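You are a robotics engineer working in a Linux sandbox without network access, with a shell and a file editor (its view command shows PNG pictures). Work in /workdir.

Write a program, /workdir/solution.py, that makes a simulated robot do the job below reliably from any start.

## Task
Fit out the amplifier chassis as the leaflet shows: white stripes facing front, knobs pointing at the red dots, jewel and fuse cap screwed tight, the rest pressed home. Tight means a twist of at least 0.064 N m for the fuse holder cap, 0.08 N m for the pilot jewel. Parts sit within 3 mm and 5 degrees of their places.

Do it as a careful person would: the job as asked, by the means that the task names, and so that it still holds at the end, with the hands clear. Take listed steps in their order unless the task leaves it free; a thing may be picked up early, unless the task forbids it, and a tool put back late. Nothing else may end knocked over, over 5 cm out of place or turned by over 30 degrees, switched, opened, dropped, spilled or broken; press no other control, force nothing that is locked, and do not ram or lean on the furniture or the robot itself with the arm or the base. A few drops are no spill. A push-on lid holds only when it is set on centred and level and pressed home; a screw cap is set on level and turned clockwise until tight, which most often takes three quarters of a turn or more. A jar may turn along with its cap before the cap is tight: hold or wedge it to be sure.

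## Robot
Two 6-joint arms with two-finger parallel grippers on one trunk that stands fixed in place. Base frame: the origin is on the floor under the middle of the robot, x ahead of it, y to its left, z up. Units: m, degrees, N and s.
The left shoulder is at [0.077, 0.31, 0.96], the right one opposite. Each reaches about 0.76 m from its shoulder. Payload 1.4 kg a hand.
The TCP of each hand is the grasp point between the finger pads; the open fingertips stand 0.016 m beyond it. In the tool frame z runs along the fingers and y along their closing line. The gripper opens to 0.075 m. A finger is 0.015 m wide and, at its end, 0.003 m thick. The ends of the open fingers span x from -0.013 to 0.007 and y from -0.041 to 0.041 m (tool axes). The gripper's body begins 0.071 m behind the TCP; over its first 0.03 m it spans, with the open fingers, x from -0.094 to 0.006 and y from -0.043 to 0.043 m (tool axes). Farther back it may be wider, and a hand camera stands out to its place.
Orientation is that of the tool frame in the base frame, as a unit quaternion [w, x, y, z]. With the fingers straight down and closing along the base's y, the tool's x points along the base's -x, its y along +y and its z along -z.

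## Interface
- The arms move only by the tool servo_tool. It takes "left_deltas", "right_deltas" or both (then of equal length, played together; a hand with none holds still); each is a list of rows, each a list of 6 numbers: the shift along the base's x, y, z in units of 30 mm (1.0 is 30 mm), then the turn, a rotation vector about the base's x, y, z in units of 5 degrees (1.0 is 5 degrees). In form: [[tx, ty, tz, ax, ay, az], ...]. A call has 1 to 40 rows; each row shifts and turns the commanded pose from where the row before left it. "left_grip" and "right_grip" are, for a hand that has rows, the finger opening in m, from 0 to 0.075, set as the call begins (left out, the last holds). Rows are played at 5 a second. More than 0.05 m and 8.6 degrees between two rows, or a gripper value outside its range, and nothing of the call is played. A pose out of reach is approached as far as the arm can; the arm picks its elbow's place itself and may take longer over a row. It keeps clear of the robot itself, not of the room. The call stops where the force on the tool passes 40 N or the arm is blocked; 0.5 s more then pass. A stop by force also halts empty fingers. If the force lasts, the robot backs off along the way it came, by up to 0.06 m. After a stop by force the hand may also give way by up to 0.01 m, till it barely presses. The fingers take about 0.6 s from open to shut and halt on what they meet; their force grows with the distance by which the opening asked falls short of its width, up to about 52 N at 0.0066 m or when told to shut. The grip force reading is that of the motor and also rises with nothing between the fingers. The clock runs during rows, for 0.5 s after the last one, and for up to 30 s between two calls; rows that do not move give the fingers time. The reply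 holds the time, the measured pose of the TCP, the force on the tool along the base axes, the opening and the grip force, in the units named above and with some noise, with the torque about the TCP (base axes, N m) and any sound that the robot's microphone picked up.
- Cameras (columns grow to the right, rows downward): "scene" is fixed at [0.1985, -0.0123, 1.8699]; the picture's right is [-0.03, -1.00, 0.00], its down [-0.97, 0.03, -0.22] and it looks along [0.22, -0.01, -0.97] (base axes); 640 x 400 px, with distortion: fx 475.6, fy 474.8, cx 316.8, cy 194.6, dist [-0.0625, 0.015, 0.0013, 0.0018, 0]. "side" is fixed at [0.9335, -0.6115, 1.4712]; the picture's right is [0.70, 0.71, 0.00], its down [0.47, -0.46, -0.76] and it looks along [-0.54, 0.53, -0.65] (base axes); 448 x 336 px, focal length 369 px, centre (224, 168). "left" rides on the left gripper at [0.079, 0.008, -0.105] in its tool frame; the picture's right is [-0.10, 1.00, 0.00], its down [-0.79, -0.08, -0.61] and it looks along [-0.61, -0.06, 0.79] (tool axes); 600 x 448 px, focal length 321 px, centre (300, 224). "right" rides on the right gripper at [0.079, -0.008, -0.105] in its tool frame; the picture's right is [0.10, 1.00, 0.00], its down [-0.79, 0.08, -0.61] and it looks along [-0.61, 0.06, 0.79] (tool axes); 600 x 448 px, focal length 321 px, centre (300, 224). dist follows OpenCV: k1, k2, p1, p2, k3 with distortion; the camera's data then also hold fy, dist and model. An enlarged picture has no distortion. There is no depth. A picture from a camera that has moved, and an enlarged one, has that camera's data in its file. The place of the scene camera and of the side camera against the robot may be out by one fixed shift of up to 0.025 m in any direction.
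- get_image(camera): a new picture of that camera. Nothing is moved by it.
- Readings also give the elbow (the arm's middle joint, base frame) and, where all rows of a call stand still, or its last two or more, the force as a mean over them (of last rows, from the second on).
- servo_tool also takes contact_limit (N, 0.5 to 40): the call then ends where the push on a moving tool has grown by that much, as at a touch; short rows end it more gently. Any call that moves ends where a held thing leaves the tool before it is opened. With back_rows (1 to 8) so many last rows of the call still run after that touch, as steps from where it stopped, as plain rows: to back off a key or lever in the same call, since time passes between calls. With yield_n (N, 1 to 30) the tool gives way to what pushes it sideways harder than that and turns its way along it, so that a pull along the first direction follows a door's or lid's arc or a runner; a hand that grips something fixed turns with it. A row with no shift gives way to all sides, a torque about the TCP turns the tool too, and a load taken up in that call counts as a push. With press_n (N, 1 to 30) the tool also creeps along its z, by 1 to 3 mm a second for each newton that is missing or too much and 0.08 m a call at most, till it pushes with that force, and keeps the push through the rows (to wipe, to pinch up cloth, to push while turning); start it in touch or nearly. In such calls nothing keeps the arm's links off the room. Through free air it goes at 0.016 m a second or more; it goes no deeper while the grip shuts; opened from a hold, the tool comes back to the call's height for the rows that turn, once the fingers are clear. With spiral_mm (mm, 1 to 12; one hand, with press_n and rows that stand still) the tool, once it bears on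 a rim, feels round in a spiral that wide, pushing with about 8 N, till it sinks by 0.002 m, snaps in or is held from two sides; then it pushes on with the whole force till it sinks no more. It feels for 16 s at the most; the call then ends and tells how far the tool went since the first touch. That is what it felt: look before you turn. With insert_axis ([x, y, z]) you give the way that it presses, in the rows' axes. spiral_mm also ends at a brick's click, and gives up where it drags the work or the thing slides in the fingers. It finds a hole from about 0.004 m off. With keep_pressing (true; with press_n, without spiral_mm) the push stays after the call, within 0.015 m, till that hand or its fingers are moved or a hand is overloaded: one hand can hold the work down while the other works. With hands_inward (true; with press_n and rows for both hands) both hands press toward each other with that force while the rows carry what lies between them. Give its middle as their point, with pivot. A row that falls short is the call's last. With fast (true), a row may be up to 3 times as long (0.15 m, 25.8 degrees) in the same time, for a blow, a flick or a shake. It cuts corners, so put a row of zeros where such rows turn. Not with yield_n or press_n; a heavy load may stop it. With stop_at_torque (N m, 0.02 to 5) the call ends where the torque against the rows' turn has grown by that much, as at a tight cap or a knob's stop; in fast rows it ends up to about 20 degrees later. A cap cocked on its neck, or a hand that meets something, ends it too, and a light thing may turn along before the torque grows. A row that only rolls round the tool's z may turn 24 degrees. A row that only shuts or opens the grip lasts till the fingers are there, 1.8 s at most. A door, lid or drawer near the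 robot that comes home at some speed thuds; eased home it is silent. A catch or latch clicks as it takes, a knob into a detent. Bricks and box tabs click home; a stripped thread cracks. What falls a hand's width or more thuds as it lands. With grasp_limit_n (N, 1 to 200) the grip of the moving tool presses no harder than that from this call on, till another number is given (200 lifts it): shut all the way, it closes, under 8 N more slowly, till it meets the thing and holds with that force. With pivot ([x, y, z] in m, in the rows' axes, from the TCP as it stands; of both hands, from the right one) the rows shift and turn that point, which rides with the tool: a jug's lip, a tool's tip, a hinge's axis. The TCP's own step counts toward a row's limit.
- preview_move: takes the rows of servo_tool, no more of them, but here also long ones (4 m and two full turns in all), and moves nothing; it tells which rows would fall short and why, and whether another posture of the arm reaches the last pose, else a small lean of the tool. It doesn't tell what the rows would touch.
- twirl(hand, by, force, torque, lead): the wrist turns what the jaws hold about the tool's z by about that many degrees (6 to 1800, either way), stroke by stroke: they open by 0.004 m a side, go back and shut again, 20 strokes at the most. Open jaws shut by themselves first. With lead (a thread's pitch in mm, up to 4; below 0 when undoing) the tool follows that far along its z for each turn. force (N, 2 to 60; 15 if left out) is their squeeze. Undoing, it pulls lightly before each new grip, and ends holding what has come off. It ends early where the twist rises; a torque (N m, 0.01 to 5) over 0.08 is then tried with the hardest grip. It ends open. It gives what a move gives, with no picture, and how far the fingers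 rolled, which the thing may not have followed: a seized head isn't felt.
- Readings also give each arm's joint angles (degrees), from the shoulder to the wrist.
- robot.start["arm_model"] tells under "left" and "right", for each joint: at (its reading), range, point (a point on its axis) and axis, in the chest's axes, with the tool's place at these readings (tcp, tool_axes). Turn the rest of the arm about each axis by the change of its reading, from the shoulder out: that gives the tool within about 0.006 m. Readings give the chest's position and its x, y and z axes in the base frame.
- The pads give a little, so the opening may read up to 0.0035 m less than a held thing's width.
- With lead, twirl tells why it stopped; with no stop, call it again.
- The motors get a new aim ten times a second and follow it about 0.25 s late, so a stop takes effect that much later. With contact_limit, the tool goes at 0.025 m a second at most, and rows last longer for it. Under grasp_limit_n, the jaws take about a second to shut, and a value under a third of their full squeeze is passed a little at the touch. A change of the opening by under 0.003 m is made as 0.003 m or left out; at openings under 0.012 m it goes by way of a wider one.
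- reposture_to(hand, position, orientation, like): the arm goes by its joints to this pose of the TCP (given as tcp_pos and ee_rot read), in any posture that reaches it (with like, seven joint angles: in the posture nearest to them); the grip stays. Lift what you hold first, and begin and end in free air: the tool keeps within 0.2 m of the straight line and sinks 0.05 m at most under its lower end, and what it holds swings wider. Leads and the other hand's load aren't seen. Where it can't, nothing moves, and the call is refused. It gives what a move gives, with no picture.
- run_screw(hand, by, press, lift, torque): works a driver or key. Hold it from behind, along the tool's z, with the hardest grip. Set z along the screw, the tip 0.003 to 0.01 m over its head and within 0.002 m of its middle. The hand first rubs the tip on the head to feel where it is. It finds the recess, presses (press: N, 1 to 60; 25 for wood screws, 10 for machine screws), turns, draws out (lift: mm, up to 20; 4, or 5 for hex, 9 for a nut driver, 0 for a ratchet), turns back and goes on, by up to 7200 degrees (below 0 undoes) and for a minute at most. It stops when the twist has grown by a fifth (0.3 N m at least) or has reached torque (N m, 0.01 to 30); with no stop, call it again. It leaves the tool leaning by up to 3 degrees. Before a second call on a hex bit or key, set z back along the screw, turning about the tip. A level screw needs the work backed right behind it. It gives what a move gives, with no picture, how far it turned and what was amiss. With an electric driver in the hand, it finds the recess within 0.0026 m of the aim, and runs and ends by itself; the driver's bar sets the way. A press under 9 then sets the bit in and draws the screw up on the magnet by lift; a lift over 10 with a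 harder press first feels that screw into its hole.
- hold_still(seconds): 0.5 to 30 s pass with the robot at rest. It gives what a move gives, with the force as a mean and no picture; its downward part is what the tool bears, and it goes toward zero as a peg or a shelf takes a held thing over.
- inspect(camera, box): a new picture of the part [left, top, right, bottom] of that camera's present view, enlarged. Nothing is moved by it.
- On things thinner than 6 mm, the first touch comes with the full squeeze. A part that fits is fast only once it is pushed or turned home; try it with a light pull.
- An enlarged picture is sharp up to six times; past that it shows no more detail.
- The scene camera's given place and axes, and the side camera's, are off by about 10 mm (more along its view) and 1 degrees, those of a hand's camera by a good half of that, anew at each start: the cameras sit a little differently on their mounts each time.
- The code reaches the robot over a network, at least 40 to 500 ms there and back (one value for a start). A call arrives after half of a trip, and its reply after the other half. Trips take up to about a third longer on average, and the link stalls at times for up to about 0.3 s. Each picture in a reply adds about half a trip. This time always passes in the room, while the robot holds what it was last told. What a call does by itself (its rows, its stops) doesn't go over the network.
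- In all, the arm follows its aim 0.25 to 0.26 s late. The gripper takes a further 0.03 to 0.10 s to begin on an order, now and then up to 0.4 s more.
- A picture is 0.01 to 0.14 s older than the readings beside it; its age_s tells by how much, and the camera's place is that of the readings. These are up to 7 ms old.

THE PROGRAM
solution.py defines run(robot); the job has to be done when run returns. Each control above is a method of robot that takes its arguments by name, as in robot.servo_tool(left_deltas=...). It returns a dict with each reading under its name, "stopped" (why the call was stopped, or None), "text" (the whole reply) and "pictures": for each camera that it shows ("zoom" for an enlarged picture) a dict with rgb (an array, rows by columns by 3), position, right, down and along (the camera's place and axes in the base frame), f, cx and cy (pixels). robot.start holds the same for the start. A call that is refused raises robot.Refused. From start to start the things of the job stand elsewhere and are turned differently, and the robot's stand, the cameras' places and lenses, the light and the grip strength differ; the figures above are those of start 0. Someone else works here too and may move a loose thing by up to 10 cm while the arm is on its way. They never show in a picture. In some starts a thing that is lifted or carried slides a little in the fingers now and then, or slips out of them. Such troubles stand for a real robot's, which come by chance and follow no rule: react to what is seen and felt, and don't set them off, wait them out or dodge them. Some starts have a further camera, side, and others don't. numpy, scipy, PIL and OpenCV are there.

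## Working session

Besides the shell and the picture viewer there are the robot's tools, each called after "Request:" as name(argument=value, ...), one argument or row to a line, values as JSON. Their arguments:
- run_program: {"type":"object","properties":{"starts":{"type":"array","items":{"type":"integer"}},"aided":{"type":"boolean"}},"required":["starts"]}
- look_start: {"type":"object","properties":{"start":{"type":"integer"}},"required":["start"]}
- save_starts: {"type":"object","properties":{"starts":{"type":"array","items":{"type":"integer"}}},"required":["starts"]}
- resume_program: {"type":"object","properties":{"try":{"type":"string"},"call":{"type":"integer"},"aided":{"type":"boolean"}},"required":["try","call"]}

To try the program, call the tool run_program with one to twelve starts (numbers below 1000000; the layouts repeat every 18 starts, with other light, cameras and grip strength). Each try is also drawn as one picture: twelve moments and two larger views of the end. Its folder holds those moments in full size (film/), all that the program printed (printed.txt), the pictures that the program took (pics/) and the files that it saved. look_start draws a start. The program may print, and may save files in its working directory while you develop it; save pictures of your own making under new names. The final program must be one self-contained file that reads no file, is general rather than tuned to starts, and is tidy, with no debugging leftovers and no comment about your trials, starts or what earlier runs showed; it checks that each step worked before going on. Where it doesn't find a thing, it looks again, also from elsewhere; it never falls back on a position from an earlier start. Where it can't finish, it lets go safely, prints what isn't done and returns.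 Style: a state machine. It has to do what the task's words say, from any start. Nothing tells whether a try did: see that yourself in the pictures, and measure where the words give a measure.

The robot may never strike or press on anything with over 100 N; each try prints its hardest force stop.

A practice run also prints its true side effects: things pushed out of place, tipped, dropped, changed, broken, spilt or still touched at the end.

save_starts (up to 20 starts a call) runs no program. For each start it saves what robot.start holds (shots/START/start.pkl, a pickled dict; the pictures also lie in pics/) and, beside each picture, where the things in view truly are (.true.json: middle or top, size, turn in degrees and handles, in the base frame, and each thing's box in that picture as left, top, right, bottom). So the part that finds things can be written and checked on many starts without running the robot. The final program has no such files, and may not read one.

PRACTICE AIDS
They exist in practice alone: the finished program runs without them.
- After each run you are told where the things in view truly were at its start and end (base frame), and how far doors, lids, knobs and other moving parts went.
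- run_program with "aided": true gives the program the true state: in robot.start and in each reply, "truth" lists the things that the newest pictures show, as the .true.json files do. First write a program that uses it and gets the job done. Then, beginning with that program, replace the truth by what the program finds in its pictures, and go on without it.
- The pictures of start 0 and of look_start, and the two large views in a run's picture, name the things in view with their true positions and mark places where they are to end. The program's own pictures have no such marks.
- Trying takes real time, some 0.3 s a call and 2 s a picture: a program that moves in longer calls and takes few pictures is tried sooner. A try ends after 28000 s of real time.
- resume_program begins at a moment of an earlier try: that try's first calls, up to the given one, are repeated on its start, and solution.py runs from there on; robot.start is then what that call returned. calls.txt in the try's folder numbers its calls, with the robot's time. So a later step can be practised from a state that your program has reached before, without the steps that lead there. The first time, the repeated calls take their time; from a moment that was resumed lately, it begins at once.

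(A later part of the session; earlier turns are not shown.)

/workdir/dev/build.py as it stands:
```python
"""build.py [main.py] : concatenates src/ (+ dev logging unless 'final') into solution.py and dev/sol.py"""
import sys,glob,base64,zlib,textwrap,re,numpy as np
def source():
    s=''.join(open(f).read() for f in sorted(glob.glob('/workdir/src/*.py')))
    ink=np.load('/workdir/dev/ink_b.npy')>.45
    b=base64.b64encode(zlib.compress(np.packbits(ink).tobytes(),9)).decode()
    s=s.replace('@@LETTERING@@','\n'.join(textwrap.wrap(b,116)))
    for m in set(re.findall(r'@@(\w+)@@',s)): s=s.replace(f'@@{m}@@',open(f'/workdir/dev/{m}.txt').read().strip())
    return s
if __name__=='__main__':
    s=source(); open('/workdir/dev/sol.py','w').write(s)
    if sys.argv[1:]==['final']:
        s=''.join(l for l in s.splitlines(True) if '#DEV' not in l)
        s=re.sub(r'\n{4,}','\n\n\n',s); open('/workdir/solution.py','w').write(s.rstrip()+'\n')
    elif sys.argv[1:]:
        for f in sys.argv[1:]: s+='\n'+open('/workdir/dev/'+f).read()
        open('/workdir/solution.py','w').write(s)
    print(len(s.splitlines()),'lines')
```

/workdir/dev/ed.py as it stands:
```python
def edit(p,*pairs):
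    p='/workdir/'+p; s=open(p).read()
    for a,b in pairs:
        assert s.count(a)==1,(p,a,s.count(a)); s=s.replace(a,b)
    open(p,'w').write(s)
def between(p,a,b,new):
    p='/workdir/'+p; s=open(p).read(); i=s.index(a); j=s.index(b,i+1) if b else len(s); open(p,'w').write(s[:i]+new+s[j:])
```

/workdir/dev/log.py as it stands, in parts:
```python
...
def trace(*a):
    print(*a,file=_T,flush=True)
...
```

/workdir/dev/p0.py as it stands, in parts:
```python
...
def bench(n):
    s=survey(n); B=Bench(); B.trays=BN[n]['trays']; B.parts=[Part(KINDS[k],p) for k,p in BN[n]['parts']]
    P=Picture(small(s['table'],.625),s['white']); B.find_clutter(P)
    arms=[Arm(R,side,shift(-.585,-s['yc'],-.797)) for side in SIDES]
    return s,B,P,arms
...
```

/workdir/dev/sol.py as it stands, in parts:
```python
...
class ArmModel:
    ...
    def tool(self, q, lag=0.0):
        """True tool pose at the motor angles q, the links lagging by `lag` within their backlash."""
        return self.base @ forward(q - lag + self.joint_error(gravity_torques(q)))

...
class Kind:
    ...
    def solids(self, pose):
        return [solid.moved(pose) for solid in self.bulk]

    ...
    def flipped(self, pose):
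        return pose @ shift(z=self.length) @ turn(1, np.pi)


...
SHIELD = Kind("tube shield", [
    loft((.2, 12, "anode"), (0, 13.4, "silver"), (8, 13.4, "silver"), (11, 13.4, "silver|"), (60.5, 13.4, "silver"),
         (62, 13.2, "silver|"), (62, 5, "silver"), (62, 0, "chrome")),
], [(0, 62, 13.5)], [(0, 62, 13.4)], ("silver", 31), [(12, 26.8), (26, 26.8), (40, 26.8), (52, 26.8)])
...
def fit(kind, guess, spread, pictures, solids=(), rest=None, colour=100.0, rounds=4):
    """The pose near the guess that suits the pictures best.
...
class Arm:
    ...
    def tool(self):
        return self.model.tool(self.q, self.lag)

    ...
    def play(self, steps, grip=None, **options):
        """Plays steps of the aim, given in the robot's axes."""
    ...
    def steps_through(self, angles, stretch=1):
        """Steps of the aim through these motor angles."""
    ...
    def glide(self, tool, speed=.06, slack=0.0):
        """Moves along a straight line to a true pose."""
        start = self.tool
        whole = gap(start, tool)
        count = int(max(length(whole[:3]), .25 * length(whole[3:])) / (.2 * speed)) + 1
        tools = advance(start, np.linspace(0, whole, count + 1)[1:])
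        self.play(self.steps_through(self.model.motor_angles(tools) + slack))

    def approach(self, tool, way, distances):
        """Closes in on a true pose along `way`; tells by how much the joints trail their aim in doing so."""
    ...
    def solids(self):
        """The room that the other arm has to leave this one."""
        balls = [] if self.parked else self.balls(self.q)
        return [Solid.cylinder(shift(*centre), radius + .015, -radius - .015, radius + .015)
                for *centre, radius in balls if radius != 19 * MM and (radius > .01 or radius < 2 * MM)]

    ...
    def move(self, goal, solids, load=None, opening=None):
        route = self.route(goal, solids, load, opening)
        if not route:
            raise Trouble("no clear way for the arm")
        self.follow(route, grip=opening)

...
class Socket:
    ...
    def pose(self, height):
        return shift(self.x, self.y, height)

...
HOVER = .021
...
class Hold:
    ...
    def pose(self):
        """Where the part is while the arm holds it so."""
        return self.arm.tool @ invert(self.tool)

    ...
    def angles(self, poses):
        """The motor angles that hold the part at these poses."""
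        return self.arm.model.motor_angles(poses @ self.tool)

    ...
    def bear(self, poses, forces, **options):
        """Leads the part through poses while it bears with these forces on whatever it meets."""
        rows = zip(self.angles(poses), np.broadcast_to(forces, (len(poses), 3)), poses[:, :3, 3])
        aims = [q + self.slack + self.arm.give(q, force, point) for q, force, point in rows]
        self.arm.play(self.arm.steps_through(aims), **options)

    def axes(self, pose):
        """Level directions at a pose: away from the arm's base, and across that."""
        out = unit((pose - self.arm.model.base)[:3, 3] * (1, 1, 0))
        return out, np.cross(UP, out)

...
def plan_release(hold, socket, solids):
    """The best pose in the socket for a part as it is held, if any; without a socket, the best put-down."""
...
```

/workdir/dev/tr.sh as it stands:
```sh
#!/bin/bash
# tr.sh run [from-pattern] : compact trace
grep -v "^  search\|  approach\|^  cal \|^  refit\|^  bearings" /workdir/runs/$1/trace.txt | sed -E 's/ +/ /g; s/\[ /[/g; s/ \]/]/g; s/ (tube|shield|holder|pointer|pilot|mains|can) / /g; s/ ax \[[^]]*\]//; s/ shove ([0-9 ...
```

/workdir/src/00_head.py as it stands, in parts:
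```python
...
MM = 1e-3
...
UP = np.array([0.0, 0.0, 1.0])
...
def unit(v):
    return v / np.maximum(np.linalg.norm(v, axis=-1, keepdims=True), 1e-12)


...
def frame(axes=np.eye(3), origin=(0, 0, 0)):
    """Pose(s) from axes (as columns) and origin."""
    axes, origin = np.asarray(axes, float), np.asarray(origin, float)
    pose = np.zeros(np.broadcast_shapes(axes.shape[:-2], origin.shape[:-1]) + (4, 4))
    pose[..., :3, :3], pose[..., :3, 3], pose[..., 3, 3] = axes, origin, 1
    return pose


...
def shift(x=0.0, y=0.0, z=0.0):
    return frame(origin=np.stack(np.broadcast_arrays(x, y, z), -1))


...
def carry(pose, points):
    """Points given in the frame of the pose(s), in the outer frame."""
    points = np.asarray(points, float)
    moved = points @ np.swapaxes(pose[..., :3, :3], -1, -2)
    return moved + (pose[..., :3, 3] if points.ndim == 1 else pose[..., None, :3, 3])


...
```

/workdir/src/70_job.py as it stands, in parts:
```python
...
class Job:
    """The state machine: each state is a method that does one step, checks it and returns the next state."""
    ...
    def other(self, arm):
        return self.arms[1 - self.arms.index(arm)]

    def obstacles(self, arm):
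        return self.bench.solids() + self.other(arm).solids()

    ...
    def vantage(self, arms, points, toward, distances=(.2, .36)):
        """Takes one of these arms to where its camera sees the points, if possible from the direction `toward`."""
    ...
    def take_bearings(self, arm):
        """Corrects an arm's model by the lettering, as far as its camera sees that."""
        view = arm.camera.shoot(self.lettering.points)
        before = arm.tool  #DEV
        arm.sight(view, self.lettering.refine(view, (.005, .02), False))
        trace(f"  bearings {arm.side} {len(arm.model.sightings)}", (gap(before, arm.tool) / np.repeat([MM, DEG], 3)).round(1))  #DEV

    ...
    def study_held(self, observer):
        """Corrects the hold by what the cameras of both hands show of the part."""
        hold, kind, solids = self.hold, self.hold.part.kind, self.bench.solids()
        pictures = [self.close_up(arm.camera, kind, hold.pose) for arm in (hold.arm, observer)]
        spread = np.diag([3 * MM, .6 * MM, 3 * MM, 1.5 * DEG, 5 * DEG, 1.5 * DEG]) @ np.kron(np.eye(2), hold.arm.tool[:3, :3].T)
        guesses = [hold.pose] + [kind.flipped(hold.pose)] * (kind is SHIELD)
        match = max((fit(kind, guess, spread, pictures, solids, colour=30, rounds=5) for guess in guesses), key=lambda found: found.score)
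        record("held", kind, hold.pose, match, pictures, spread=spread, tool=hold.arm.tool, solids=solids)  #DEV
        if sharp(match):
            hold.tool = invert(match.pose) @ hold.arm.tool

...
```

```bash
cd /workdir/dev; python3 - <<'E'
from ed import *
edit('../src/70_job.py',('''        guesses = [hold.pose] + [kind.flipped(hold.pose)] * (kind is SHIELD)
        match = max((fit(kind, guess, spread, pictures, solids, colour=30, rounds=5) for guess in guesses), key=lambda found: found.score)
''','''        match = fit(kind, hold.pose, spread, pictures, solids, colour=30, rounds=5)
'''))
E
cat > x_feel.py <<'E'
ONLY={29:[10,13],19:[10,13],25:[11],0:[14],22:[9],26:[1]}
_seat=Job.seat
def pattern(v):
    if v==0: return -3,np.r_[0,0,np.linspace(0,6,17)],np.r_[0,0,[7,7,-7,-7]*4,0],1
    if v==1: return -2.5,np.r_[0,0,np.linspace(0,8.5,25)],np.r_[0,0,[6,6,-6,-6]*6,0],1
    k=np.arange(36); a=k*np.pi/3
    if v==2: return 0,np.r_[0,0,np.linspace(2.5,8,36)*np.cos(a),0,0],np.r_[0,0,np.linspace(1.5,6.5,36)*np.sin(a),0,0],1
    if v==3: return 0,np.r_[0,0,np.linspace(3,10,36)*np.cos(a),0,0],np.r_[0,0,np.linspace(2.5,9,36)*np.sin(a),0,0],2.5
def seat(self):
    if self.socket is not self.bench.sockets[-1]: return _seat(self)
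    hold, socket, seat = self.hold, self.socket, self.plan[1]
    arm, hover = hold.arm, shift(z=socket.rim - socket.free + HOVER)
    arm.move(hold.angles(hover @ seat), self.obstacles(arm), hold.load)
    side = unit(arm.tool[:3, 1] * (1, 1, 0))
    side *= np.sign(side @ (self.other(arm).model.base - seat)[:3, 3])
    points = carry(hold.pose, [(0, 0, z) for z in np.linspace(0, socket.kind.length, 6)])
    observer = self.vantage([self.other(arm)], points, unit(side + .45 * UP), (.22, .42))
    self.take_bearings(observer)
    rng=np.random.default_rng(1)
    for n in range(13):
        self.study_held(observer)
        err=rng.normal(size=2)*MM
        for v in range(4):
            seat = plan_release(hold, socket, self.bench.solids())
            rim=shift(z=socket.rim - socket.free) @ seat
            out,across=hold.axes(rim)
            first,a,b,force=pattern(v)
            start=shift(*out*(err[0]+first*MM)+across*err[1])@rim
            arm.play(arm.steps_through([hold.angles(shift(z=HOVER)@start)]))
            def where(): 
                p=hold.pose[:3,3]-rim[:3,3]; return (np.array([p@out,p@across,p[2]])/MM).round(1)
            try:
                hold.slack=arm.approach(start@hold.tool,-UP,(.013,.007,.0035))
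                w0=where()
                hold.bear(shift(*(MM*(np.outer(a,out)+np.outer(b,across))).T)@start,np.outer(np.r_[0,.5,np.ones(len(a)-2)]*force,-UP))
                w1=where()
                places = MM * (np.outer([2, -2, 2, -2, 0, 0], across) - np.outer([.5, 1, 1.5, 2, 2.5, 2.5], UP))
                hold.bear(frame(rim[:3, :3], hold.pose[:3, 3] + places), -UP)
                w2=where(); w3=None
                if w2[2]>-2.4 and w2[2]<3:
                    hold.bear(frame(rim[:3, :3], (hold.pose[:3, 3]+rim[:3,3]+err[0]*out+err[1]*across)/2 + places*(1.5,1.5,1)), -UP*4); w3=where()
                trace('X',n,v,(err/MM).round(1),w0,w1,w2,w3)
            except Trouble as e: trace('X',n,v,(err/MM).round(1),'trouble',e)
            arm.glide(shift(z=socket.rim+HOVER+.004-hold.pose[2,3])@arm.tool)
            if hold.pose[2,3]<socket.rim+.008: trace('stuck',where()); arm.glide(shift(z=.025)@arm.tool)
    return _seat(self)
Job.seat=seat
E
cd ..; python3 dev/build.py log.py x_feel.py
```

```text
2398 lines
Traceback (most recent call last):
  File "<stdin>", line 2, in <module>
  File "/workdir/dev/ed.py", line 2, in edit
    p='/workdir/'+p; s=open(p).read()
                       ~~~~^^^
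FileNotFoundError: [Errno 2] No such file or directory: '/workdir/../src/70_job.py'
```

Request:
run_program(
  starts=[29,19,25,0,22,26],
  aided=true,
)

```text
start 29: the program ran to its end; ended at 1327 s after 764 calls; force stops 0; side effects: none; picture: runs/027_start29/film.png
truly, at the start (base frame, m): mains fuse middle [0.463, -0.295, 0.761], turned -90.0 degrees; rectifier tube middle [0.583, 0.3, 0.801], turned -90.0 degrees; power tube middle [0.671, 0.213, 0.755], turned 180.0 degrees; power tube middle [0.503, 0.21, 0.791], turned -90.0 degrees; preamp tube middle [0.537, 0.376, 0.75], turned -135.0 degrees; preamp tube middle [0.468, 0.388, 0.75], turned 76.0 degrees; preamp tube middle [0.383, 0.364, 0.75], turned 100.0 degrees; tube shield middle [0.665, -0.357, 0.754], turned -138.0 degrees; tube shield middle [0.657, -0.308, 0.753], turned -86.0 degrees; tube shield middle [0.327, -0.424, 0.761], turned -142.0 degrees; can capacitor middle [0.503, 0.3, 0.786], turned -90.0 degrees; pilot bulb middle [0.463, -0.375, 0.76], turned -90.0 degrees; fuse holder cap middle [0.403, -0.315, 0.766], turned -90.0 degrees; pilot jewel middle [0.389, -0.385, 0.767], turned -115.0 degrees; pointer knob middle [0.525, -0.295, 0.765], turned -90.0 degrees; pointer knob middle [0.525, -0.355, 0.765], turned -90.0 degrees
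truly, at the end (base frame, m): rectifier tube middle [0.583, 0.3, 0.801], turned -90.0 degrees; power tube middle [0.671, 0.213, 0.755], turned 180.0 degrees; power tube middle [0.503, 0.21, 0.791], turned -90.0 degrees; preamp tube middle [0.537, 0.376, 0.75], turned -135.0 degrees; preamp tube middle [0.468, 0.388, 0.75], turned 76.0 degrees; preamp tube middle [0.383, 0.364, 0.75], turned 100.0 degrees; tube shield middle [0.665, -0.357, 0.754], turned -138.0 degrees; tube shield middle [0.657, -0.308, 0.753], turned -86.0 degrees; tube shield middle [0.327, -0.424, 0.761], turned -142.0 degrees; can capacitor middle [0.503, 0.3, 0.786], turned -90.0 degrees; pilot bulb middle [0.463, -0.375, 0.76], turned -90.0 degrees; fuse holder cap middle [0.516, 0.1, 0.815], turned -73.0 degrees; pilot jewel middle [0.388, -0.385, 0.768], turned -115.0 degrees; pointer knob middle [0.525, -0.295, 0.765], turned -90.0 degrees; pointer knob middle [0.525, -0.355, 0.765], turned -90.0 degrees; pointer knob middle [0.521, -0.398, 0.765], turned 73.0 degrees
Not done: fuse holder cap

start 19: the program ran to its end; ended at 520 s after 257 calls; force stops 0; side effects: none; picture: runs/027_start19/film.png
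truly, at the start (base frame, m): mains fuse middle [0.463, -0.245, 0.761], turned -90.0 degrees; rectifier tube middle [0.611, 0.492, 0.759], turned -83.0 degrees; power tube middle [0.687, 0.291, 0.755], turned 169.0 degrees; power tube middle [0.503, 0.26, 0.791], turned -90.0 degrees; preamp tube middle [0.336, 0.335, 0.75], turned -102.0 degrees; preamp tube middle [0.486, 0.441, 0.75], turned 138.0 degrees; preamp tube middle [0.442, 0.44, 0.75], turned 171.0 degrees; tube shield middle [0.685, -0.276, 0.754], turned -159.0 degrees; tube shield middle [0.615, -0.224, 0.769], turned 2.0 degrees; tube shield middle [0.582, -0.418, 0.754], turned 9.0 degrees; can capacitor middle [0.503, 0.35, 0.786], turned -90.0 degrees; fuse holder cap middle [0.422, -0.263, 0.766], turned -90.0 degrees; pilot jewel middle [0.406, -0.334, 0.767], turned 64.0 degrees; pointer knob middle [0.525, -0.245, 0.765], turned -90.0 degrees; pointer knob middle [0.525, -0.305, 0.765], turned -90.0 degrees; pointer knob middle [0.525, -0.365, 0.765], turned -90.0 degrees
truly, at the end (base frame, m): rectifier tube middle [0.611, 0.492, 0.759], turned -83.0 degrees; power tube middle [0.687, 0.291, 0.755], turned 169.0 degrees; power tube middle [0.503, 0.26, 0.791], turned -90.0 degrees; preamp tube middle [0.336, 0.335, 0.75], turned -102.0 degrees; preamp tube middle [0.486, 0.441, 0.75], turned 138.0 degrees; preamp tube middle [0.442, 0.44, 0.75], turned 171.0 degrees; tube shield middle [0.685, -0.276, 0.754], turned -159.0 degrees; tube shield middle [0.615, -0.224, 0.769], turned 2.0 degrees; tube shield middle [0.582, -0.418, 0.754], turned 9.0 degrees; can capacitor middle [0.503, 0.35, 0.786], turned -90.0 degrees; fuse holder cap middle [0.422, -0.263, 0.766], turned -90.0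 degrees; pilot jewel middle [0.406, -0.334, 0.768], turned 65.0 degrees; pointer knob middle [0.525, -0.245, 0.765], turned -90.0 degrees; pointer knob middle [0.525, -0.305, 0.765], turned -90.0 degrees; pointer knob middle [0.525, -0.365, 0.765], turned -90.0 degrees
Not done: mains fuse, fuse holder cap

start 25: the program ran to its end; ended at 987 s after 570 calls; force stops 0; side effects: none; picture: runs/027_start25/film.png
truly, at the start (base frame, m): mains fuse middle [0.446, -0.205, 0.761], turned -88.0 degrees; rectifier tube middle [0.547, 0.485, 0.758], turned 176.0 degrees; power tube middle [0.674, 0.332, 0.755], turned 146.0 degrees; power tube middle [0.486, 0.305, 0.791], turned -88.0 degrees; preamp tube middle [0.4, 0.483, 0.75], turned 27.0 degrees; preamp tube middle [0.395, 0.347, 0.779], turned -88.0 degrees; preamp tube middle [0.397, 0.287, 0.779], turned -88.0 degrees; tube shield middle [0.668, -0.202, 0.753], turned 171.0 degrees; tube shield middle [0.626, -0.176, 0.763], turned 63.0 degrees; tube shield middle [0.557, -0.452, 0.754], turned -57.0 degrees; can capacitor middle [0.483, 0.395, 0.786], turned -88.0 degrees; pilot bulb middle [0.45, -0.285, 0.76], turned -88.0 degrees; fuse holder cap middle [0.398, -0.213, 0.766], turned 160.0 degrees; pilot jewel middle [0.391, -0.312, 0.772], turned -88.0 degrees; pointer knob middle [0.509, -0.202, 0.765], turned -88.0 degrees; pointer knob middle [0.496, -0.249, 0.765], turned 60.0 degrees
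truly, at the end (base frame, m): mains fuse middle [0.446, -0.205, 0.761], turned -88.0 degrees; rectifier tube middle [0.547, 0.485, 0.758], turned 176.0 degrees; power tube middle [0.674, 0.332, 0.755], turned 146.0 degrees; power tube middle [0.486, 0.305, 0.791], turned -88.0 degrees; preamp tube middle [0.4, 0.483, 0.75], turned 27.0 degrees; preamp tube middle [0.395, 0.347, 0.779], turned -88.0 degrees; preamp tube middle [0.397, 0.287, 0.779], turned -88.0 degrees; tube shield middle [0.668, -0.202, 0.753], turned 171.0 degrees; tube shield middle [0.626, -0.176, 0.763], turned 63.0 degrees; tube shield middle [0.557, -0.452, 0.754], turned -57.0 degrees; can capacitor middle [0.574, 0.172, 0.84], turned -100.0 degrees; pilot bulb middle [0.45, -0.285, 0.76], turned -88.0 degrees; fuse holder cap middle [0.398, -0.213, 0.766], turned 160.0 degrees; pilot jewel middle [0.391, -0.312, 0.772], turned -88.0 degrees; pointer knob middle [0.509, -0.202, 0.765], turned -88.0 degrees; pointer knob middle [0.496, -0.249, 0.765], turned 60.0 degrees
The chassis is fitted out.

start 0: the program ran to its end; ended at 913 s after 530 calls; force stops 0; side effects: none; picture: runs/027_start0/film.png
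truly, at the start (base frame, m): mains fuse middle [0.463, -0.195, 0.761], turned -90.0 degrees; rectifier tube middle [0.415, 0.473, 0.758], turned -171.0 degrees; power tube middle [0.681, 0.33, 0.755], turned -14.0 degrees; power tube middle [0.503, 0.31, 0.791], turned -90.0 degrees; preamp tube middle [0.413, 0.415, 0.779], turned -90.0 degrees; preamp tube middle [0.339, 0.452, 0.75], turned 62.0 degrees; preamp tube middle [0.636, 0.457, 0.75], turned 100.0 degrees; tube shield middle [0.597, -0.23, 0.77], turned -65.0 degrees; tube shield middle [0.695, -0.286, 0.754], turned 127.0 degrees; tube shield middle [0.472, -0.409, 0.754], turned 22.0 degrees; can capacitor middle [0.503, 0.4, 0.786], turned -90.0 degrees; pilot bulb middle [0.463, -0.275, 0.76], turned -90.0 degrees; fuse holder cap middle [0.388, -0.233, 0.766], turned 76.0 degrees; pilot jewel middle [0.403, -0.3, 0.772], turned -90.0 degrees; pointer knob middle [0.525, -0.195, 0.765], turned -90.0 degrees; pointer knob middle [0.525, -0.255, 0.765], turned -90.0 degrees
truly, at the end (base frame, m): rectifier tube middle [0.415, 0.473, 0.758], turned -171.0 degrees; power tube middle [0.681, 0.33, 0.755], turned -14.0 degrees; power tube middle [0.503, 0.31, 0.791], turned -90.0 degrees; preamp tube middle [0.413, 0.415, 0.779], turned -90.0 degrees; preamp tube middle [0.339, 0.452, 0.75], turned 62.0 degrees; preamp tube middle [0.636, 0.457, 0.75], turned 100.0 degrees; tube shield middle [0.597, -0.23, 0.77], turned -65.0 degrees; tube shield middle [0.695, -0.286, 0.754], turned 127.0 degrees; tube shield middle [0.472, -0.409, 0.754], turned 22.0 degrees; can capacitor middle [0.503, 0.4, 0.786], turned -90.0 degrees; pilot bulb middle [0.463, -0.275, 0.76], turned -90.0 degrees; fuse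 holder cap middle [0.388, -0.233, 0.766], turned 76.0 degrees; pilot jewel middle [0.403, -0.3, 0.772], turned -90.0 degrees; pointer knob middle [0.525, -0.195, 0.765], turned -90.0 degrees; pointer knob middle [0.526, 0.038, 0.81], turned -87.0 degrees; pointer knob middle [0.525, -0.315, 0.765], turned -90.0 degrees
The chassis is fitted out.

start 22: the program ran to its end; ended at 914 s after 492 calls; force stops 0; side effects: none; picture: runs/027_start22/film.png
truly, at the start (base frame, m): mains fuse middle [0.463, -0.195, 0.761], turned -90.0 degrees; rectifier tube middle [0.583, 0.4, 0.801], turned -90.0 degrees; power tube middle [0.68, 0.327, 0.755], turned 169.0 degrees; power tube middle [0.503, 0.31, 0.791], turned -90.0 degrees; preamp tube middle [0.356, 0.486, 0.75], turned 130.0 degrees; preamp tube middle [0.412, 0.468, 0.75], turned 61.0 degrees; preamp tube middle [0.643, 0.446, 0.75], turned -1.0 degrees; tube shield middle [0.677, -0.228, 0.754], turned 63.0 degrees; tube shield middle [0.596, -0.167, 0.769], turned -131.0 degrees; tube shield middle [0.346, -0.366, 0.754], turned -178.0 degrees; can capacitor middle [0.503, 0.4, 0.786], turned -90.0 degrees; pilot bulb middle [0.463, -0.275, 0.76], turned -90.0 degrees; fuse holder cap middle [0.403, -0.215, 0.766], turned -90.0 degrees; pilot jewel middle [0.403, -0.3, 0.772], turned -90.0 degrees; pointer knob middle [0.525, -0.195, 0.765], turned -90.0 degrees; pointer knob middle [0.525, -0.255, 0.765], turned -90.0 degrees
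truly, at the end (base frame, m): rectifier tube middle [0.583, 0.4, 0.801], turned -90.0 degrees; power tube middle [0.68, 0.327, 0.755], turned 169.0 degrees; power tube middle [0.503, 0.31, 0.791], turned -90.0 degrees; preamp tube middle [0.356, 0.486, 0.75], turned 130.0 degrees; preamp tube middle [0.412, 0.468, 0.75], turned 61.0 degrees; preamp tube middle [0.643, 0.446, 0.75], turned -1.0 degrees; tube shield middle [0.677, -0.228, 0.754], turned 63.0 degrees; tube shield middle [0.596, -0.167, 0.769], turned -131.0 degrees; tube shield middle [0.346, -0.366, 0.754], turned -178.0 degrees; can capacitor middle [0.503, 0.4, 0.786], turned -90.0 degrees; pilot bulb middle [0.523, 0.125, 0.812], turned -115.0 degrees; fuse holder cap middle [0.403, -0.215, 0.766], turned -90.0 degrees; pilot jewel middle [0.403, -0.3, 0.772], turned -90.0 degrees; pointer knob middle [0.525, -0.195, 0.765], turned -90.0 degrees; pointer knob middle [0.525, -0.255, 0.765], turned -90.0 degrees; pointer knob middle [0.525, -0.315, 0.765], turned -90.0 degrees
The chassis is fitted out.

start 26: the program ran to its end; ended at 787 s after 424 calls; force stops 0; side effects: ta power1 is still touched; picture: runs/027_start26/film.png
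truly, at the start (base frame, m): mains fuse middle [0.463, -0.192, 0.761], turned -90.0 degrees; rectifier tube middle [0.583, 0.4, 0.801], turned -90.0 degrees; power tube middle [0.669, 0.333, 0.755], turned -36.0 degrees; power tube middle [0.503, 0.31, 0.791], turned -90.0 degrees; preamp tube middle [0.591, 0.485, 0.75], turned 127.0 degrees; preamp tube middle [0.373, 0.465, 0.75], turned 104.0 degrees; preamp tube middle [0.538, 0.488, 0.75], turned -162.0 degrees; tube shield middle [0.62, -0.206, 0.769], turned 129.0 degrees; tube shield middle [0.675, -0.247, 0.754], turned 23.0 degrees; tube shield middle [0.515, -0.412, 0.754], turned 60.0 degrees; can capacitor middle [0.503, 0.4, 0.786], turned -90.0 degrees; pilot bulb middle [0.462, -0.272, 0.76], turned -90.0 degrees; fuse holder cap middle [0.402, -0.212, 0.766], turned -90.0 degrees; pilot jewel middle [0.402, -0.297, 0.772], turned -90.0 degrees; pointer knob middle [0.525, -0.193, 0.765], turned -90.0 degrees; pointer knob middle [0.525, -0.253, 0.765], turned -90.0 degrees
truly, at the end (base frame, m): rectifier tube middle [0.583, 0.4, 0.801], turned -90.0 degrees; power tube middle [0.669, 0.333, 0.755], turned -36.0 degrees; power tube middle [0.639, 0.042, 0.886], turned -80.0 degrees; preamp tube middle [0.591, 0.485, 0.75], turned 127.0 degrees; preamp tube middle [0.373, 0.465, 0.75], turned 104.0 degrees; preamp tube middle [0.538, 0.488, 0.75], turned -162.0 degrees; tube shield middle [0.62, -0.206, 0.769], turned 129.0 degrees; tube shield middle [0.675, -0.247, 0.754], turned 23.0 degrees; tube shield middle [0.515, -0.412, 0.754], turned 60.0 degrees; can capacitor middle [0.503, 0.4, 0.786], turned -90.0 degrees; pilot bulb middle [0.462, -0.272, 0.76], turned -90.0 degrees; fuse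 holder cap middle [0.402, -0.212, 0.766], turned -90.0 degrees; pilot jewel middle [0.402, -0.297, 0.772], turned -90.0 degrees; pointer knob middle [0.525, -0.193, 0.765], turned -90.0 degrees; pointer knob middle [0.525, -0.253, 0.765], turned -90.0 degrees; pointer knob middle [0.524, -0.313, 0.765], turned -90.0 degrees
n.py", line 2346, in run
    try: job.run()
         ~~~~~~~^^
  File "solution.py", line 1908, in run
    state = state()
  File "solution.py", line 2376, in seat
    rim=shift(z=socket.rim - socket.free) @ seat
        ~~~~~~~~~~~~~~~~~~~~~~~~~~~~~~~~~~^~~~~~
ValueError: matmul: Input operand 1 does not have enough dimensions (has 0, gufunc core with signature (n?,k),(k,m?)->(n?,m?) requires 1)
```

```bash
cd /workdir; for s in 29 25 0 22 26; do echo "== $s"; grep "^X\|stuck\|^!!" runs/027_start$s/trace.txt | sed 's/ \+/ /g; s/\[ /[/g; s/ \]/]/g' | awk '{if($1=="X"){ if($3==0) printf "\n%s %s %s |", $2,$4,$5; if($6=="trouble") printf " TROUBLE |"; else {n=split($0,a,"]"); z=a[4]; sub(/.*\[/,"",z); w=a[5]; sub(/.*\[/,"",w); sub(/ None/,"",w); split(z,zz," "); split(w,ww," "); if (zz[3]<-2.4) printf " in %s |", zz[3]; else printf " (%s)>(%s) |", z, w}} else printf " <%s>", $0}' | cut -c1-230; echo; done
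```

```text
== 29

0 [0.3 0.8] | (0.7 1.9 -1.7)>(0. 2.5 -2.8) | (1.8 -2.6 -1.6)>(1.1 -2.6 -2.5) | (-1.5 2.2 -1.7)>(-2.3 2.5 -2.7) | (-0.8 -0.2 -1.8)>(-1.5 -0.1 -2.7) |
1 [0.3 -1.3] | (-0.2 -1.7 -1.4)>(-1.2 -2.2 -2.3) | in -3.7 | (0.9 -1.6 -1.5)>(0.5 -1.5 -3.2) | (-1.1 -1. -1.4)>(-2.2 -0.3 -2.5) |
2 [0.9 0.4] | (1.3 1. -1.)>(0.7 0.9 -1.9) | (4. -2.6 -0.6)>(2.8 -2.4 -2.) | (0.2 1.1 -0.9)>(-0.4 1.4 -1.9) | in -4. |
3 [-0.5 0.6] | (-2. 0.2 -0.6)>(-2.8 0.4 -1.7) | in -3.6 | in -3.5 | in -3.5 |
4 [0.4 0.3] | (-0.4 -0.7 -0.8)>(-1.2 0.4 -1.7) | (4.3 -2.4 -0.8)>(2.7 -2.2 -2.) | (0.9 2.2 -1.9)>(-0. 2.1 -2.2) | in -3.8 |
5 [0. 0.5] | (0.7 -0.6 -0.9)>(-0.5 -1.2 -1.9) | (3.8 1.3 -0.9)>(1.6 2. -1.9) | in -4.4 | in -4.1 |
6 [-0.7 -0.2] | (-1. -0.6 -1.)>(-2.5 0.1 -2.2) | in -4. | in -4.1 | (-1.8 -1.5 -1.3)>(-3.1 -0.9 -2.5) |
7 [-0.5 0.6] | (-1.1 2. -1.)>(-2.2 1.7 -2.3) | in -4. | (-0.8 -0.9 -1.2)>(-1.4 -0.6 -2.5) | (-4.4 0.9 -2.3)>(-5. 0.8 -3.2) |
8 [0. -0.3] | (0.5 -2.2 -0.9)>(-0.8 -2.5 -2.1) | (2.7 2. -1.)>(0.6 2.2 -2.1) | (-0.4 -2.4 -1.2)>(-1.4 -2.5 -2.5) | in -4.7 |
9 [-0.8 -0.3] | (-0.1 -1.3 -1.1)>(-1.6 -1.6 -2.2) | <stuck [1. -2.7 7.9]> (3.1 1.7 -1.3)>(2.7 1.6 -2.3) | (-0.9 -1.4 -1.5)>(-1.7 -2.3 -2.6) | (-4.1 0.9 -2.1)>(-4.5 1.5 -3.3) |
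10 [0. -0.3] | (-1.5 -0.7 -1.4)>(-3. -0.9 -2.4) | (4.5 -0.4 -1.3)>(4. 0.2 -2.2) | in -4.4 | <stuck [2.6 -0.7 3.5]> (-3.6 -0.2 -2.2)>(-4. -0.3 -3.2) |
11 [1.3 1.] | (-2.3 1.8 -1.7)>(-2.8 2.1 -2.6) | in -4.6 | <stuck [5. -0.4 7.3]> TROUBLE | (5.5 0.8 7.9)>() |
12 [-2.7 -1.9] | (-2.4 -2.7 -1.6)>(-3.2 -3.2 -2.8) | (-1.2 -2. -1.7)>(-2.8 -2. -3.1) | (-2.5 -1.8 -2.)>(-3.2 -1.6 -3.2) | (-3. -1. -2.)>(-3.7 -0.9 -2.9) | <stuck [3.2 -0.7 -0.2]> <!! Trouble something is in the hand's way #569> <!

== 25

0 [0.3 0.8] | in -3.4 | (3. -1. -0.3)>(2.1 -1.8 -1.6) | in -2.5 | (0.2 -0.2 -0.9)>(-0.5 -0.6 -1.9) |
1 [0.3 -1.3] | (0.9 -5. -0.8)>(0.7 -5.3 -1.5) | (3.7 -1.8 -0.4)>(3.2 -2.1 -1.6) | (-0. -3.5 -0.5)>(-0.2 -4.3 -1.6) | in -3.9 |
2 [0.9 0.4] | (2.3 -1.9 -0.7)>(1.9 -2.1 -1.4) | in -3.2 | in -3.8 | in -4.2 |
3 [-0.5 0.6] | (-2.3 -3. -0.6)>(-2.8 -2.8 -1.9) | in -3.4 | (0.1 0. -2.4)>() | in -3.7 |
4 [0.4 0.3] | (0.7 -0.3 -2.2)>(0.1 -0.3 -4.8) | in -2.9 | in -2.9 | in -3.4 |
5 [0. 0.5] | in -2.5 | (2.8 0.4 -0.2)>(-0.6 0.1 -3.4) | in -2.7 | in -4.3 |
6 [-0.7 -0.2] | (-1.8 -1.9 -0.8)>(-2.1 -2.1 -1.5) | in -3.4 | in -2.5 | in -4.1 |
7 [-0.5 0.6] | (-0.2 -0.6 -1.9)>(-0.6 -0.4 -4.4) | in -2.7 | (0.3 0.3 -2.3)>(-0.2 0.3 -4.1) | in -2.6 |
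8 [0. -0.3] | (1.4 -0.4 -2.4)>() | (3.7 -1.9 -0.9)>(3.3 -1.6 -1.5) | (1.3 -0.2 -2.2)>(0.8 -0.3 -4.6) | in -2.7 |
9 [-0.8 -0.3] | in -2.5 | (1.1 -0.6 -2.1)>(0.5 -0.4 -5.) | (0.5 -0.3 -1.7)>(0.2 -0.3 -4.) | in -3.5 |
10 [0. -0.3] | (0. -1. -2.1)>(-0.2 -0.4 -4.3) | (4.8 1.5 -0.3)>(4.4 2.2 -1.2) | in -2.6 | in -2.5 |
11 [1.3 1.] | (-0.2 0.7 -1.8)>(-1. 1. -4.1) | (6.4 1. -0.)>(5.6 1.5 -1.2) | in -2.5 | in -2.9 |
12 [-2.7 -1.9] | (-2.2 -0.8 -0.3)>(-2.5 -0.2 -1.4) | in -2.7 | (-3.4 -2.9 -0.7)>(-3.6 -2.6 -1.4) | (-5.4 0. -0.7)>(-5.8 -0. -1.7) |

== 0

0 [0.3 0.8] | in -7.4 | in -7.9 | in -7.4 | (1.4 -0.1 1.7)>(0.9 -0.7 0.5) |
1 [0.3 -1.3] | in -8.3 | in -8.4 | in -8.7 | in -8.5 |
2 [0.9 0.4] | in -8. | in -8.4 | in -8.1 | in -8.2 |
3 [-0.5 0.6] | (0.3 2.5 1.7)>(-0.7 3.9 0.5) | in -8.3 | in -8.2 | in -8.3 |
4 [0.4 0.3] | in -7.9 | in -8.4 | in -8.4 | in -8.5 |
5 [0. 0.5] | in -3.2 | in -8.1 | in -8.2 | in -8.2 |
6 [-0.7 -0.2] | (-0.1 3.7 1.)>(-0.5 4.2 -0.3) | in -8.7 | in -7.3 | in -8.8 |
7 [-0.5 0.6] | (2. 1.6 1.2)>(1.7 1.8 0.2) | in -8.5 | (-0.5 -0.1 -2.)>(-0.9 0.8 -8.8) | in -8.3 |
8 [0. -0.3] | in -8.2 | in -8.3 | in -8.6 | in -7.9 |
9 [-0.8 -0.3] | in -8.1 | in -8. | in -5. | in -8.2 |
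10 [0. -0.3] | in -9.7 | in -9.7 | TROUBLE | in -10.1 |
11 [1.3 1.] | in -9.9 | (3.9 3.4 0.1)>(3.4 3.7 -1.) | in -9.3 | in -9.9 |
12 [-2.7 -1.9] | (-0.4 -0.5 -1.3)>(-0.7 1. -8.7) | in -8.2 | in -4.2 | (-3.5 0.3 1.1)>(-4.2 1.6 0.4) |

== 22

0 [0.3 0.8] | (4.1 1.4 -0.5)>(4.1 1.6 -1.9) | in -7.7 | in -8.7 | in -8.1 |
1 [0.3 -1.3] | in -8.4 | (9.5 -3.1 -0.7)>(7.7 -3.2 -1.8) | in -7.7 | (1.2 -4.7 -0.3)>(-0.2 -4.7 -1.3) |
2 [0.9 0.4] | (0.5 1. -2.3)>(0.1 1.5 -8.8) | in -8.2 | in -6.4 | in -7.7 |
3 [-0.5 0.6] | in -4.8 | in -8. | (-0.9 0.1 -0.4)>(-2. 0.2 -1.4) | in -7.7 |
4 [0.4 0.3] | in -8.1 | in -6.6 | in -5.3 | in -8.7 |
5 [0. 0.5] | (3.2 -1.3 -0.5)>(-0.1 -1.1 -1.3) | (6.3 3.9 -0.3)>(5.7 4.3 -1.2) | (-1.3 -1.1 -0.3)>(-3.3 -0.7 -1.4) | in -8. |
6 [-0.7 -0.2] | (1.2 -0.8 -0.5)>(-0.8 -1.2 -1.4) | in -6.3 | (0.4 -2.6 -0.5)>(-0.1 -2.9 -1.3) | in -8.3 |
7 [-0.5 0.6] | (1.4 -0.7 -0.3)>(-1.6 -0.3 -1.6) | in -7.8 | (-0.4 0.6 -0.6)>(-2.5 1. -1.7) | in -8.5 |
8 [0. -0.3] | (3.4 -4.7 -0.8)>(2.5 -4.7 -1.7) | in -8.2 | (-2.6 -3.4 -0.5)>(-4.4 -3.2 -1.7) | (-2.2 -3.2 -0.9)>(-4.4 -3.3 -1.8) |
9 [-0.8 -0.3] | in -5.1 | in -8.4 | TROUBLE | (-1. -3.9 -1.3)>(-2.4 -4.7 -2.) |
10 [0. -0.3] | (2.3 -2.3 -0.2)>(1. -2. -1.6) | in -7.6 | (-0.8 -2.4 -0.5)>(-2. -2.5 -1.5) | in -8.9 | <stuck [5.6 1.5 4.8]>
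11 [1.3 1.] | in -8.2 | in -8. | TROUBLE | in -8.5 |
12 [-2.7 -1.9] | (-0.3 -4.8 -0.1)>(-1.5 -4.7 -1.2) | (4.4 -2.9 -0.6)>(3.8 -3. -1.9) | (-2.7 -5.3 -0.4)>(-3.1 -5. -1.4) | TROUBLE |

== 26

0 [0.3 0.8] | in -10.1 | in -10.1 | in -10.5 | in -11. |
1 [0.3 -1.3] | in -10.4 | in -10.1 | in -10.5 | in -10.3 |
2 [0.9 0.4] | in -10.6 | in -11. | in -10.2 | in -10.6 |
3 [-0.5 0.6] | in -10.2 | in -10.5 | in -10.3 | in -10.5 |
4 [0.4 0.3] | in -10.3 | in -10.6 | in -10.7 | in -10.5 |
5 [0. 0.5] | in -10.7 | (7. 3.5 -0.5)>(5.6 3.9 -1.7) | in -10.3 | in -10.9 |
6 [-0.7 -0.2] | in -10.4 | in -10.7 | in -10.5 | in -11. |
7 [-0.5 0.6] | in -10.6 | in -10.7 | in -10.4 | in -10.7 |
8 [0. -0.3] | in -10.3 | in -10.5 | in -9.9 | in -10.4 |
9 [-0.8 -0.3] | in -10.7 | in -10.6 | in -10.4 | in -10.4 |
10 [0. -0.3] | in -10.4 | TROUBLE | in -10.5 | TROUBLE |
11 [1.3 1.] | in -10.4 | in -10.6 | in -11. | in -11.1 |
```

```bash
cd /workdir; dev/tr.sh 027_start19 | cut -c1-150 | head -70
```

```text
== calibrate fuse #0 t=0
== survey fuse #54 t=89
 drift 64 [[-0.0, -0.1], [-0.1, -0.2]]
== choose fuse #61 t=89
 seen fuse [-121.9 -245. -36.9] e0.45 c0.59 s0.83 moved [0.2 0. 0.1] 0d ERR [0.1 -0. 0.1] tilt 0/0 yaw -90.0
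plan fuse [-122. -245. -37.] right slant 49 tool [-5. 0. 33.] roll 0.00 start 0.15 total 0.82 direct
== pick fuse #62 t=89
 seen fuse [-123. -246.1 -38.1] e0.60 c-0.17 s0.65 moved [-0.3 0.1 -1.1] 0d ERR [-1. -1.1 -1.1] tilt 0/0 yaw -90.0
 grip 5.3 of 6.2 off [2.1 0. 1.1 0.2 -0.1 -0.]
== seat fuse #71 t=119
 held fuse [-70.2 151.1 53.8] e0.46 c0.10 s0.81 moved [-0.5 -1.5 1.] 1d ERR [-0.2 0.1 -0.2] tilt 1/0 yaw -20.0
 felt [5. 1.2 10.1]
 held fuse [-61.2 152.4 25.2] e0.31 c0.28 s0.77 moved [2.4 2.3 -0.9] 3d ERR [0.8 2.4 -0.8] tilt 3/1 yaw -21.0
 felt [-6.2 -3.8 -1.4]
 sink 1.5 N [-6.9 -3. -1.6]
 sink 4 N [-7.1 -3.6 -1.6]
 sink 8 N [-8. -4.1 -3.1]
 held fuse [-77.2 144.7 12.4] e0.44 c0.27 s0.71 moved [-0.8 -0.8 -0.7] 3d ERR [0.8 -0.3 -3.6] tilt 4/4 yaw -22.0
 felt [3. -4.6 2.2]
 sink 1.5 N [4.1 -4.1 2.2]
 sink 4 N [3.8 -5. 1.2]
 sink 4 N [4.5 -4.8 1.7]
 sink 8 N [3.7 -5.9 -0.1]
 sink 8 N [3.9 -5.8 -0.2]
 held fuse [-64.4 143.8 16.4] e0.38 c0.09 s0.77 moved [0.3 0.3 0.7] 1d ERR [-1.4 1.8 -3.6] tilt 1/0 yaw -21.0
 felt [3.6 6.2 9.2]
 held fuse [-64.3 156. 24.6] e0.27 c0.24 s0.75 moved [0.8 0.8 -0.2] 1d ERR [1.7 3. -1.4] tilt 1/1 yaw -22.0
 felt [-0.5 -5.3 2.9]
 sink 1.5 N [-0.2 -5.2 2.8]
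 sink 4 N [0. -6.1 1.8]
 sink 4 N [-0.3 -6.1 2.1]
 sink 8 N [-1.1 -6.6 0.8]
 sink 8 N [-1.2 -6.6 0.6]
 held fuse [-68.5 144.3 15.4] e0.48 c0.15 s0.76 moved [1.2 1.3 -1.] 3d ERR [1.5 4.3 -4.6] tilt 4/1 yaw -23.0
!! Trouble the part does not go in #134
== recover fuse #134 t=202
== put_down fuse #136 t=207
!! Trouble something is in the hand's way #141
== recover fuse #141 t=214
== survey fuse #143 t=217
 drift 64 [[-0.0, -0.1], [-0.1, -0.2]]
 gone fuse e-0.11 c-0.12 s0.83
== choose fuse #151 t=221
 seen fuse [-5.1 252.9 -26.] e0.12 c0.45 s1.00 moved [0. 0. -0.] 0d ERR [116.9 495.9 11.] tilt 0/11 yaw -105.0
plan fuse [-5. 253. -26.] left slant 21 tool [-2. 0. 35.] roll 0.00 start 0.19 total 0.49 direct
== pick fuse #152 t=221
 seen fuse [-4.9 255.3 -25.9] e0.07 c-0.16 s1.00 moved [0.1 0.1 0.1] 0d ERR [117.1 498.3 11.1] tilt 0/11 yaw -105.0
== survey fuse #154 t=228
 drift 64 [[-0.0, -0.1], [-0.1, -0.2]]
== choose fuse #162 t=232
 seen fuse [-9.8 351. -25.9] e0.11 c0.03 s1.00 moved [0.1 0.1 0.1] 0d ERR [112.2 594. 11.1] tilt 0/11 yaw -105.0
== look_around fuse #163 t=232
 seen fuse [-162.8 12.9 -54.7] e0.27 c1.00 s1.00 moved [0.1 0.1 0.2] 0d ERR [-40.8 255.9 -17.7] tilt 90/11 yaw -105.0
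== choose fuse #166 t=241
== drag fuse #166 t=241
 seen fuse [-163.8 13.5 -54.9] e0.02 c-0.43 s1.00 moved [-0.1 0.2 -0.] 0d ERR [-41.8 256.5 -17.9] tilt 90/11 yaw -105.0
== choose fuse #168 t=247
== look_around fuse #168 t=247
 seen fuse [-168.6 13.3 -55.] e0.31 c1.00 s1.00 moved [-0.1 -0.1 -0.1] 0d ERR [-46.6 256.3 -18.] tilt 90/11 yaw -105.0
== choose fuse #172 t=260
== drag fuse #172 t=260
 seen fuse [-168.4 13.6 -54.9] e0.01 c-0.43 s1.00 moved [0.1 0.1 -0.1] 0d ERR [-46.4 256.6 -17.9] tilt 89/11 yaw -105.0
== choose fuse #174 t=264
== look_around fuse #174 t=264
 seen fuse [-162.7 12.8 -54.8] e0.26 c1.00 s1.00 moved [0. 0.1 0.1] 0d ERR [-40.7 255.8 -17.8] tilt 90/11 yaw -105.0
== choose fuse #178 t=277
== drag fuse #178 t=277
 seen fuse [-166.5 16.5 -54.9] e0.01 c-0.43 s1.00 moved [0.6 0.1 -0.] 0d ERR [-44.5 259.5 -17.9] tilt 90/11 yaw -105.0
== choose fuse #180 t=282
== look_around fuse #180 t=282
```

```bash
cd /workdir; grep -v "approach\|bearings\|cal " runs/027_start26/trace.txt | sed 's/ \+/ /g; s/\[ /[/g; s/ \]/]/g' | grep "held\|trouble" | cut -c1-170; grep -B4 trouble runs/027_start26/trace.txt runs/027_start0/trace.txt runs/027_start22/trace.txt | sed 's/ \+/ /g; s/\[ /[/g; s/ \]/]/g; s/runs.027_//; s/.trace.txt//' | grep -v "^--" | cut -c1-150 | head -40
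```

```text
 held power tube [59.3 -12. 75.8] ax [0.02 -0.02 1.] e0.29 c0.64 s0.99 moved [0.2 -1.1 -0.7] 1d ERR [0.3 1. 0.8] tilt 2/2 yaw -80.0
 held power tube [58. -11.5 73.5] ax [0.02 -0. 1.] e0.30 c0.63 s0.99 moved [0.5 -0.1 0.1] 0d ERR [-0. -0.5 1.5] tilt 1/1 yaw -79.0
 held power tube [58.2 -12.1 74.8] ax [-0. 0. 1.] e0.30 c0.66 s0.99 moved [0.2 -0. 0.1] 2d ERR [0.2 -1.1 0.8] tilt 0/0 yaw -79.0
 held power tube [56. -11.4 74.] ax [-0. 0. 1.] e0.32 c0.63 s0.99 moved [-0.3 -0. -0.] 1d ERR [0. -1.4 1.] tilt 0/1 yaw -79.0
 held power tube [56.3 -12.8 72.8] ax [-0. 0. 1.] e0.30 c0.60 s0.99 moved [0.5 -0.3 -0.1] 1d ERR [0.3 -0.8 0.8] tilt 0/0 yaw -79.0
 held power tube [55.6 -11.5 77.9] ax [-0.01 0. 1.] e0.31 c0.65 s0.99 moved [-0.1 -0. 0.2] 2d ERR [-0.4 -1.5 0.9] tilt 1/1 yaw -79.0
 held power tube [54.7 -10.8 75.4] ax [-0. 0. 1.] e0.28 c0.60 s0.98 moved [0.2 0.1 0.1] 1d ERR [-0.3 -1.8 1.4] tilt 0/1 yaw -80.0
 held power tube [53.9 -9.9 75.9] ax [-0. 0. 1.] e0.27 c0.64 s0.99 moved [0.3 -0.1 0.] 2d ERR [0.9 -0.9 0.9] tilt 0/1 yaw -80.0
 held power tube [54. -9.8 78.2] ax [0. 0. 1.] e0.18 c0.61 s1.00 moved [0.1 0.1 0.3] 1d ERR [0. -0.8 0.2] tilt 0/0 yaw -79.0
 held power tube [53.9 -9.4 81.9] ax [0. -0.01 1.] e0.27 c0.61 s1.00 moved [0.3 -0.2 -0.4] 1d ERR [0.9 -0.4 0.9] tilt 0/0 yaw -80.0
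 held power tube [51.8 -9.9 82.2] ax [-0.01 0. 1.] e0.24 c0.64 s0.98 moved [-0.5 0.2 0.2] 2d ERR [-0.2 -0.9 1.2] tilt 1/1 yaw -80.0
X 10 1 [0. -0.3] trouble something is in the hand's way
X 10 3 [0. -0.3] trouble something is in the hand's way
 held power tube [52.8 -9.4 81.1] ax [0.01 0. 1.] e0.27 c0.62 s0.98 moved [0.3 -0.3 -0.3] 1d ERR [0.8 -0.4 1.1] tilt 1/0 yaw -80.0
 held power tube [54.4 -8.4 88.6] ax [-0.01 0.01 1.] e0.26 c0.57 s0.99 moved [-0.3 0.2 0.4] 1d ERR [0.4 -0.4 0.6] tilt 1/1 yaw -80.0
start26- approach 4 off [-0.3 -0.4 2.4 -0.2 -0. -0.1]
start26-X 10 0 [0. -0.3] [-3. -0.9 5.9] [-0.2 0.4 -7.4] [0.8 0.1 -10.4] None
start26- approach 13 off [-8.2 3.4 -0.6 0.4 1.2 0.1]
start26- approach 7 off [1.8 -0.9 9.9 -0.5 -1.1 -0.1]
start26:X 10 1 [0. -0.3] trouble something is in the hand's way
start26- approach 4 off [-0.6 1.5 -1.1 0. 0.3 -0.1]
start26-X 10 2 [0. -0.3] [-1.4 0.7 2.4] [0.1 0.8 -8.] [1. 0.8 -10.5] None
start26- approach 13 off [-8.2 3.6 0.3 0.5 0.6 -0.1]
start26- approach 7 off [-0.1 -0.6 8. -0.4 -0.5 -0.1]
start26:X 10 3 [0. -0.3] trouble something is in the hand's way
start0- approach 4 off [0.9 -1.1 3. 0. -0.1 -0.1]
start0-X 10 1 [0. -0.3] [-2.4 -1.7 6.5] [0.3 -0.1 -7.4] [0.2 -0.4 -9.7] None
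start0- approach 13 off [8.5 -6. -2.2 0.3 0.2 0.5]
start0- approach 7 off [1.1 -5.4 -6.1 -0.6 0.3 0.2]
start0:X 10 2 [0. -0.3] trouble something is in the hand's way
start22- approach 4 off [-1.5 1.1 -1.8 -0.1 -0.1 0.]
start22-X 9 1 [-0.8 -0.3] [-3.6 1.5 1.7] [1.5 -1.1 -3.3] [1.3 -1.6 -8.4] None
start22- approach 13 off [4.9 9.8 -3.5 -0.2 -0.3 0.]
start22- approach 7 off [-5.2 0.8 -7.3 -0.5 0.5 0.1]
start22:X 9 2 [-0.8 -0.3] trouble something is in the hand's way
start22- approach 4 off [-1.8 1.3 0.1 -0.1 -0.1 -0.2]
start22-X 11 1 [1.3 1.] [-1.7 3.1 3.6] [2. 1.9 -3.8] [1.2 1.1 -8.] None
start22- approach 13 off [4.5 10.5 -4.9 -0.3 -0. -0.1]
start22- approach 7 off [-4.5 1.8 -6.5 -0.5 0.1 -0.1]
start22:X 11 2 [1.3 1.] trouble something is in the hand's way
start22- approach 4 off [-1.9 -0.1 0.8 -0.3 0.1 0.2]
start22-X 12 2 [-2.7 -1.9] [-4.3 -0.7 4.3] [-3. -4.5 -0.1] [-2.7 -5.3 -0.4] [-3.1 -5. -1.4]
start22- approach 13 off [3.6 11.3 -5.3 -0.5 -0.2 -0.]
start22- approach 7 off [-4. 2.5 -6.6 -0.2 0.2 0.2]
start22:X 12 3 [-2.7 -1.9] trouble something is in the hand's way
```

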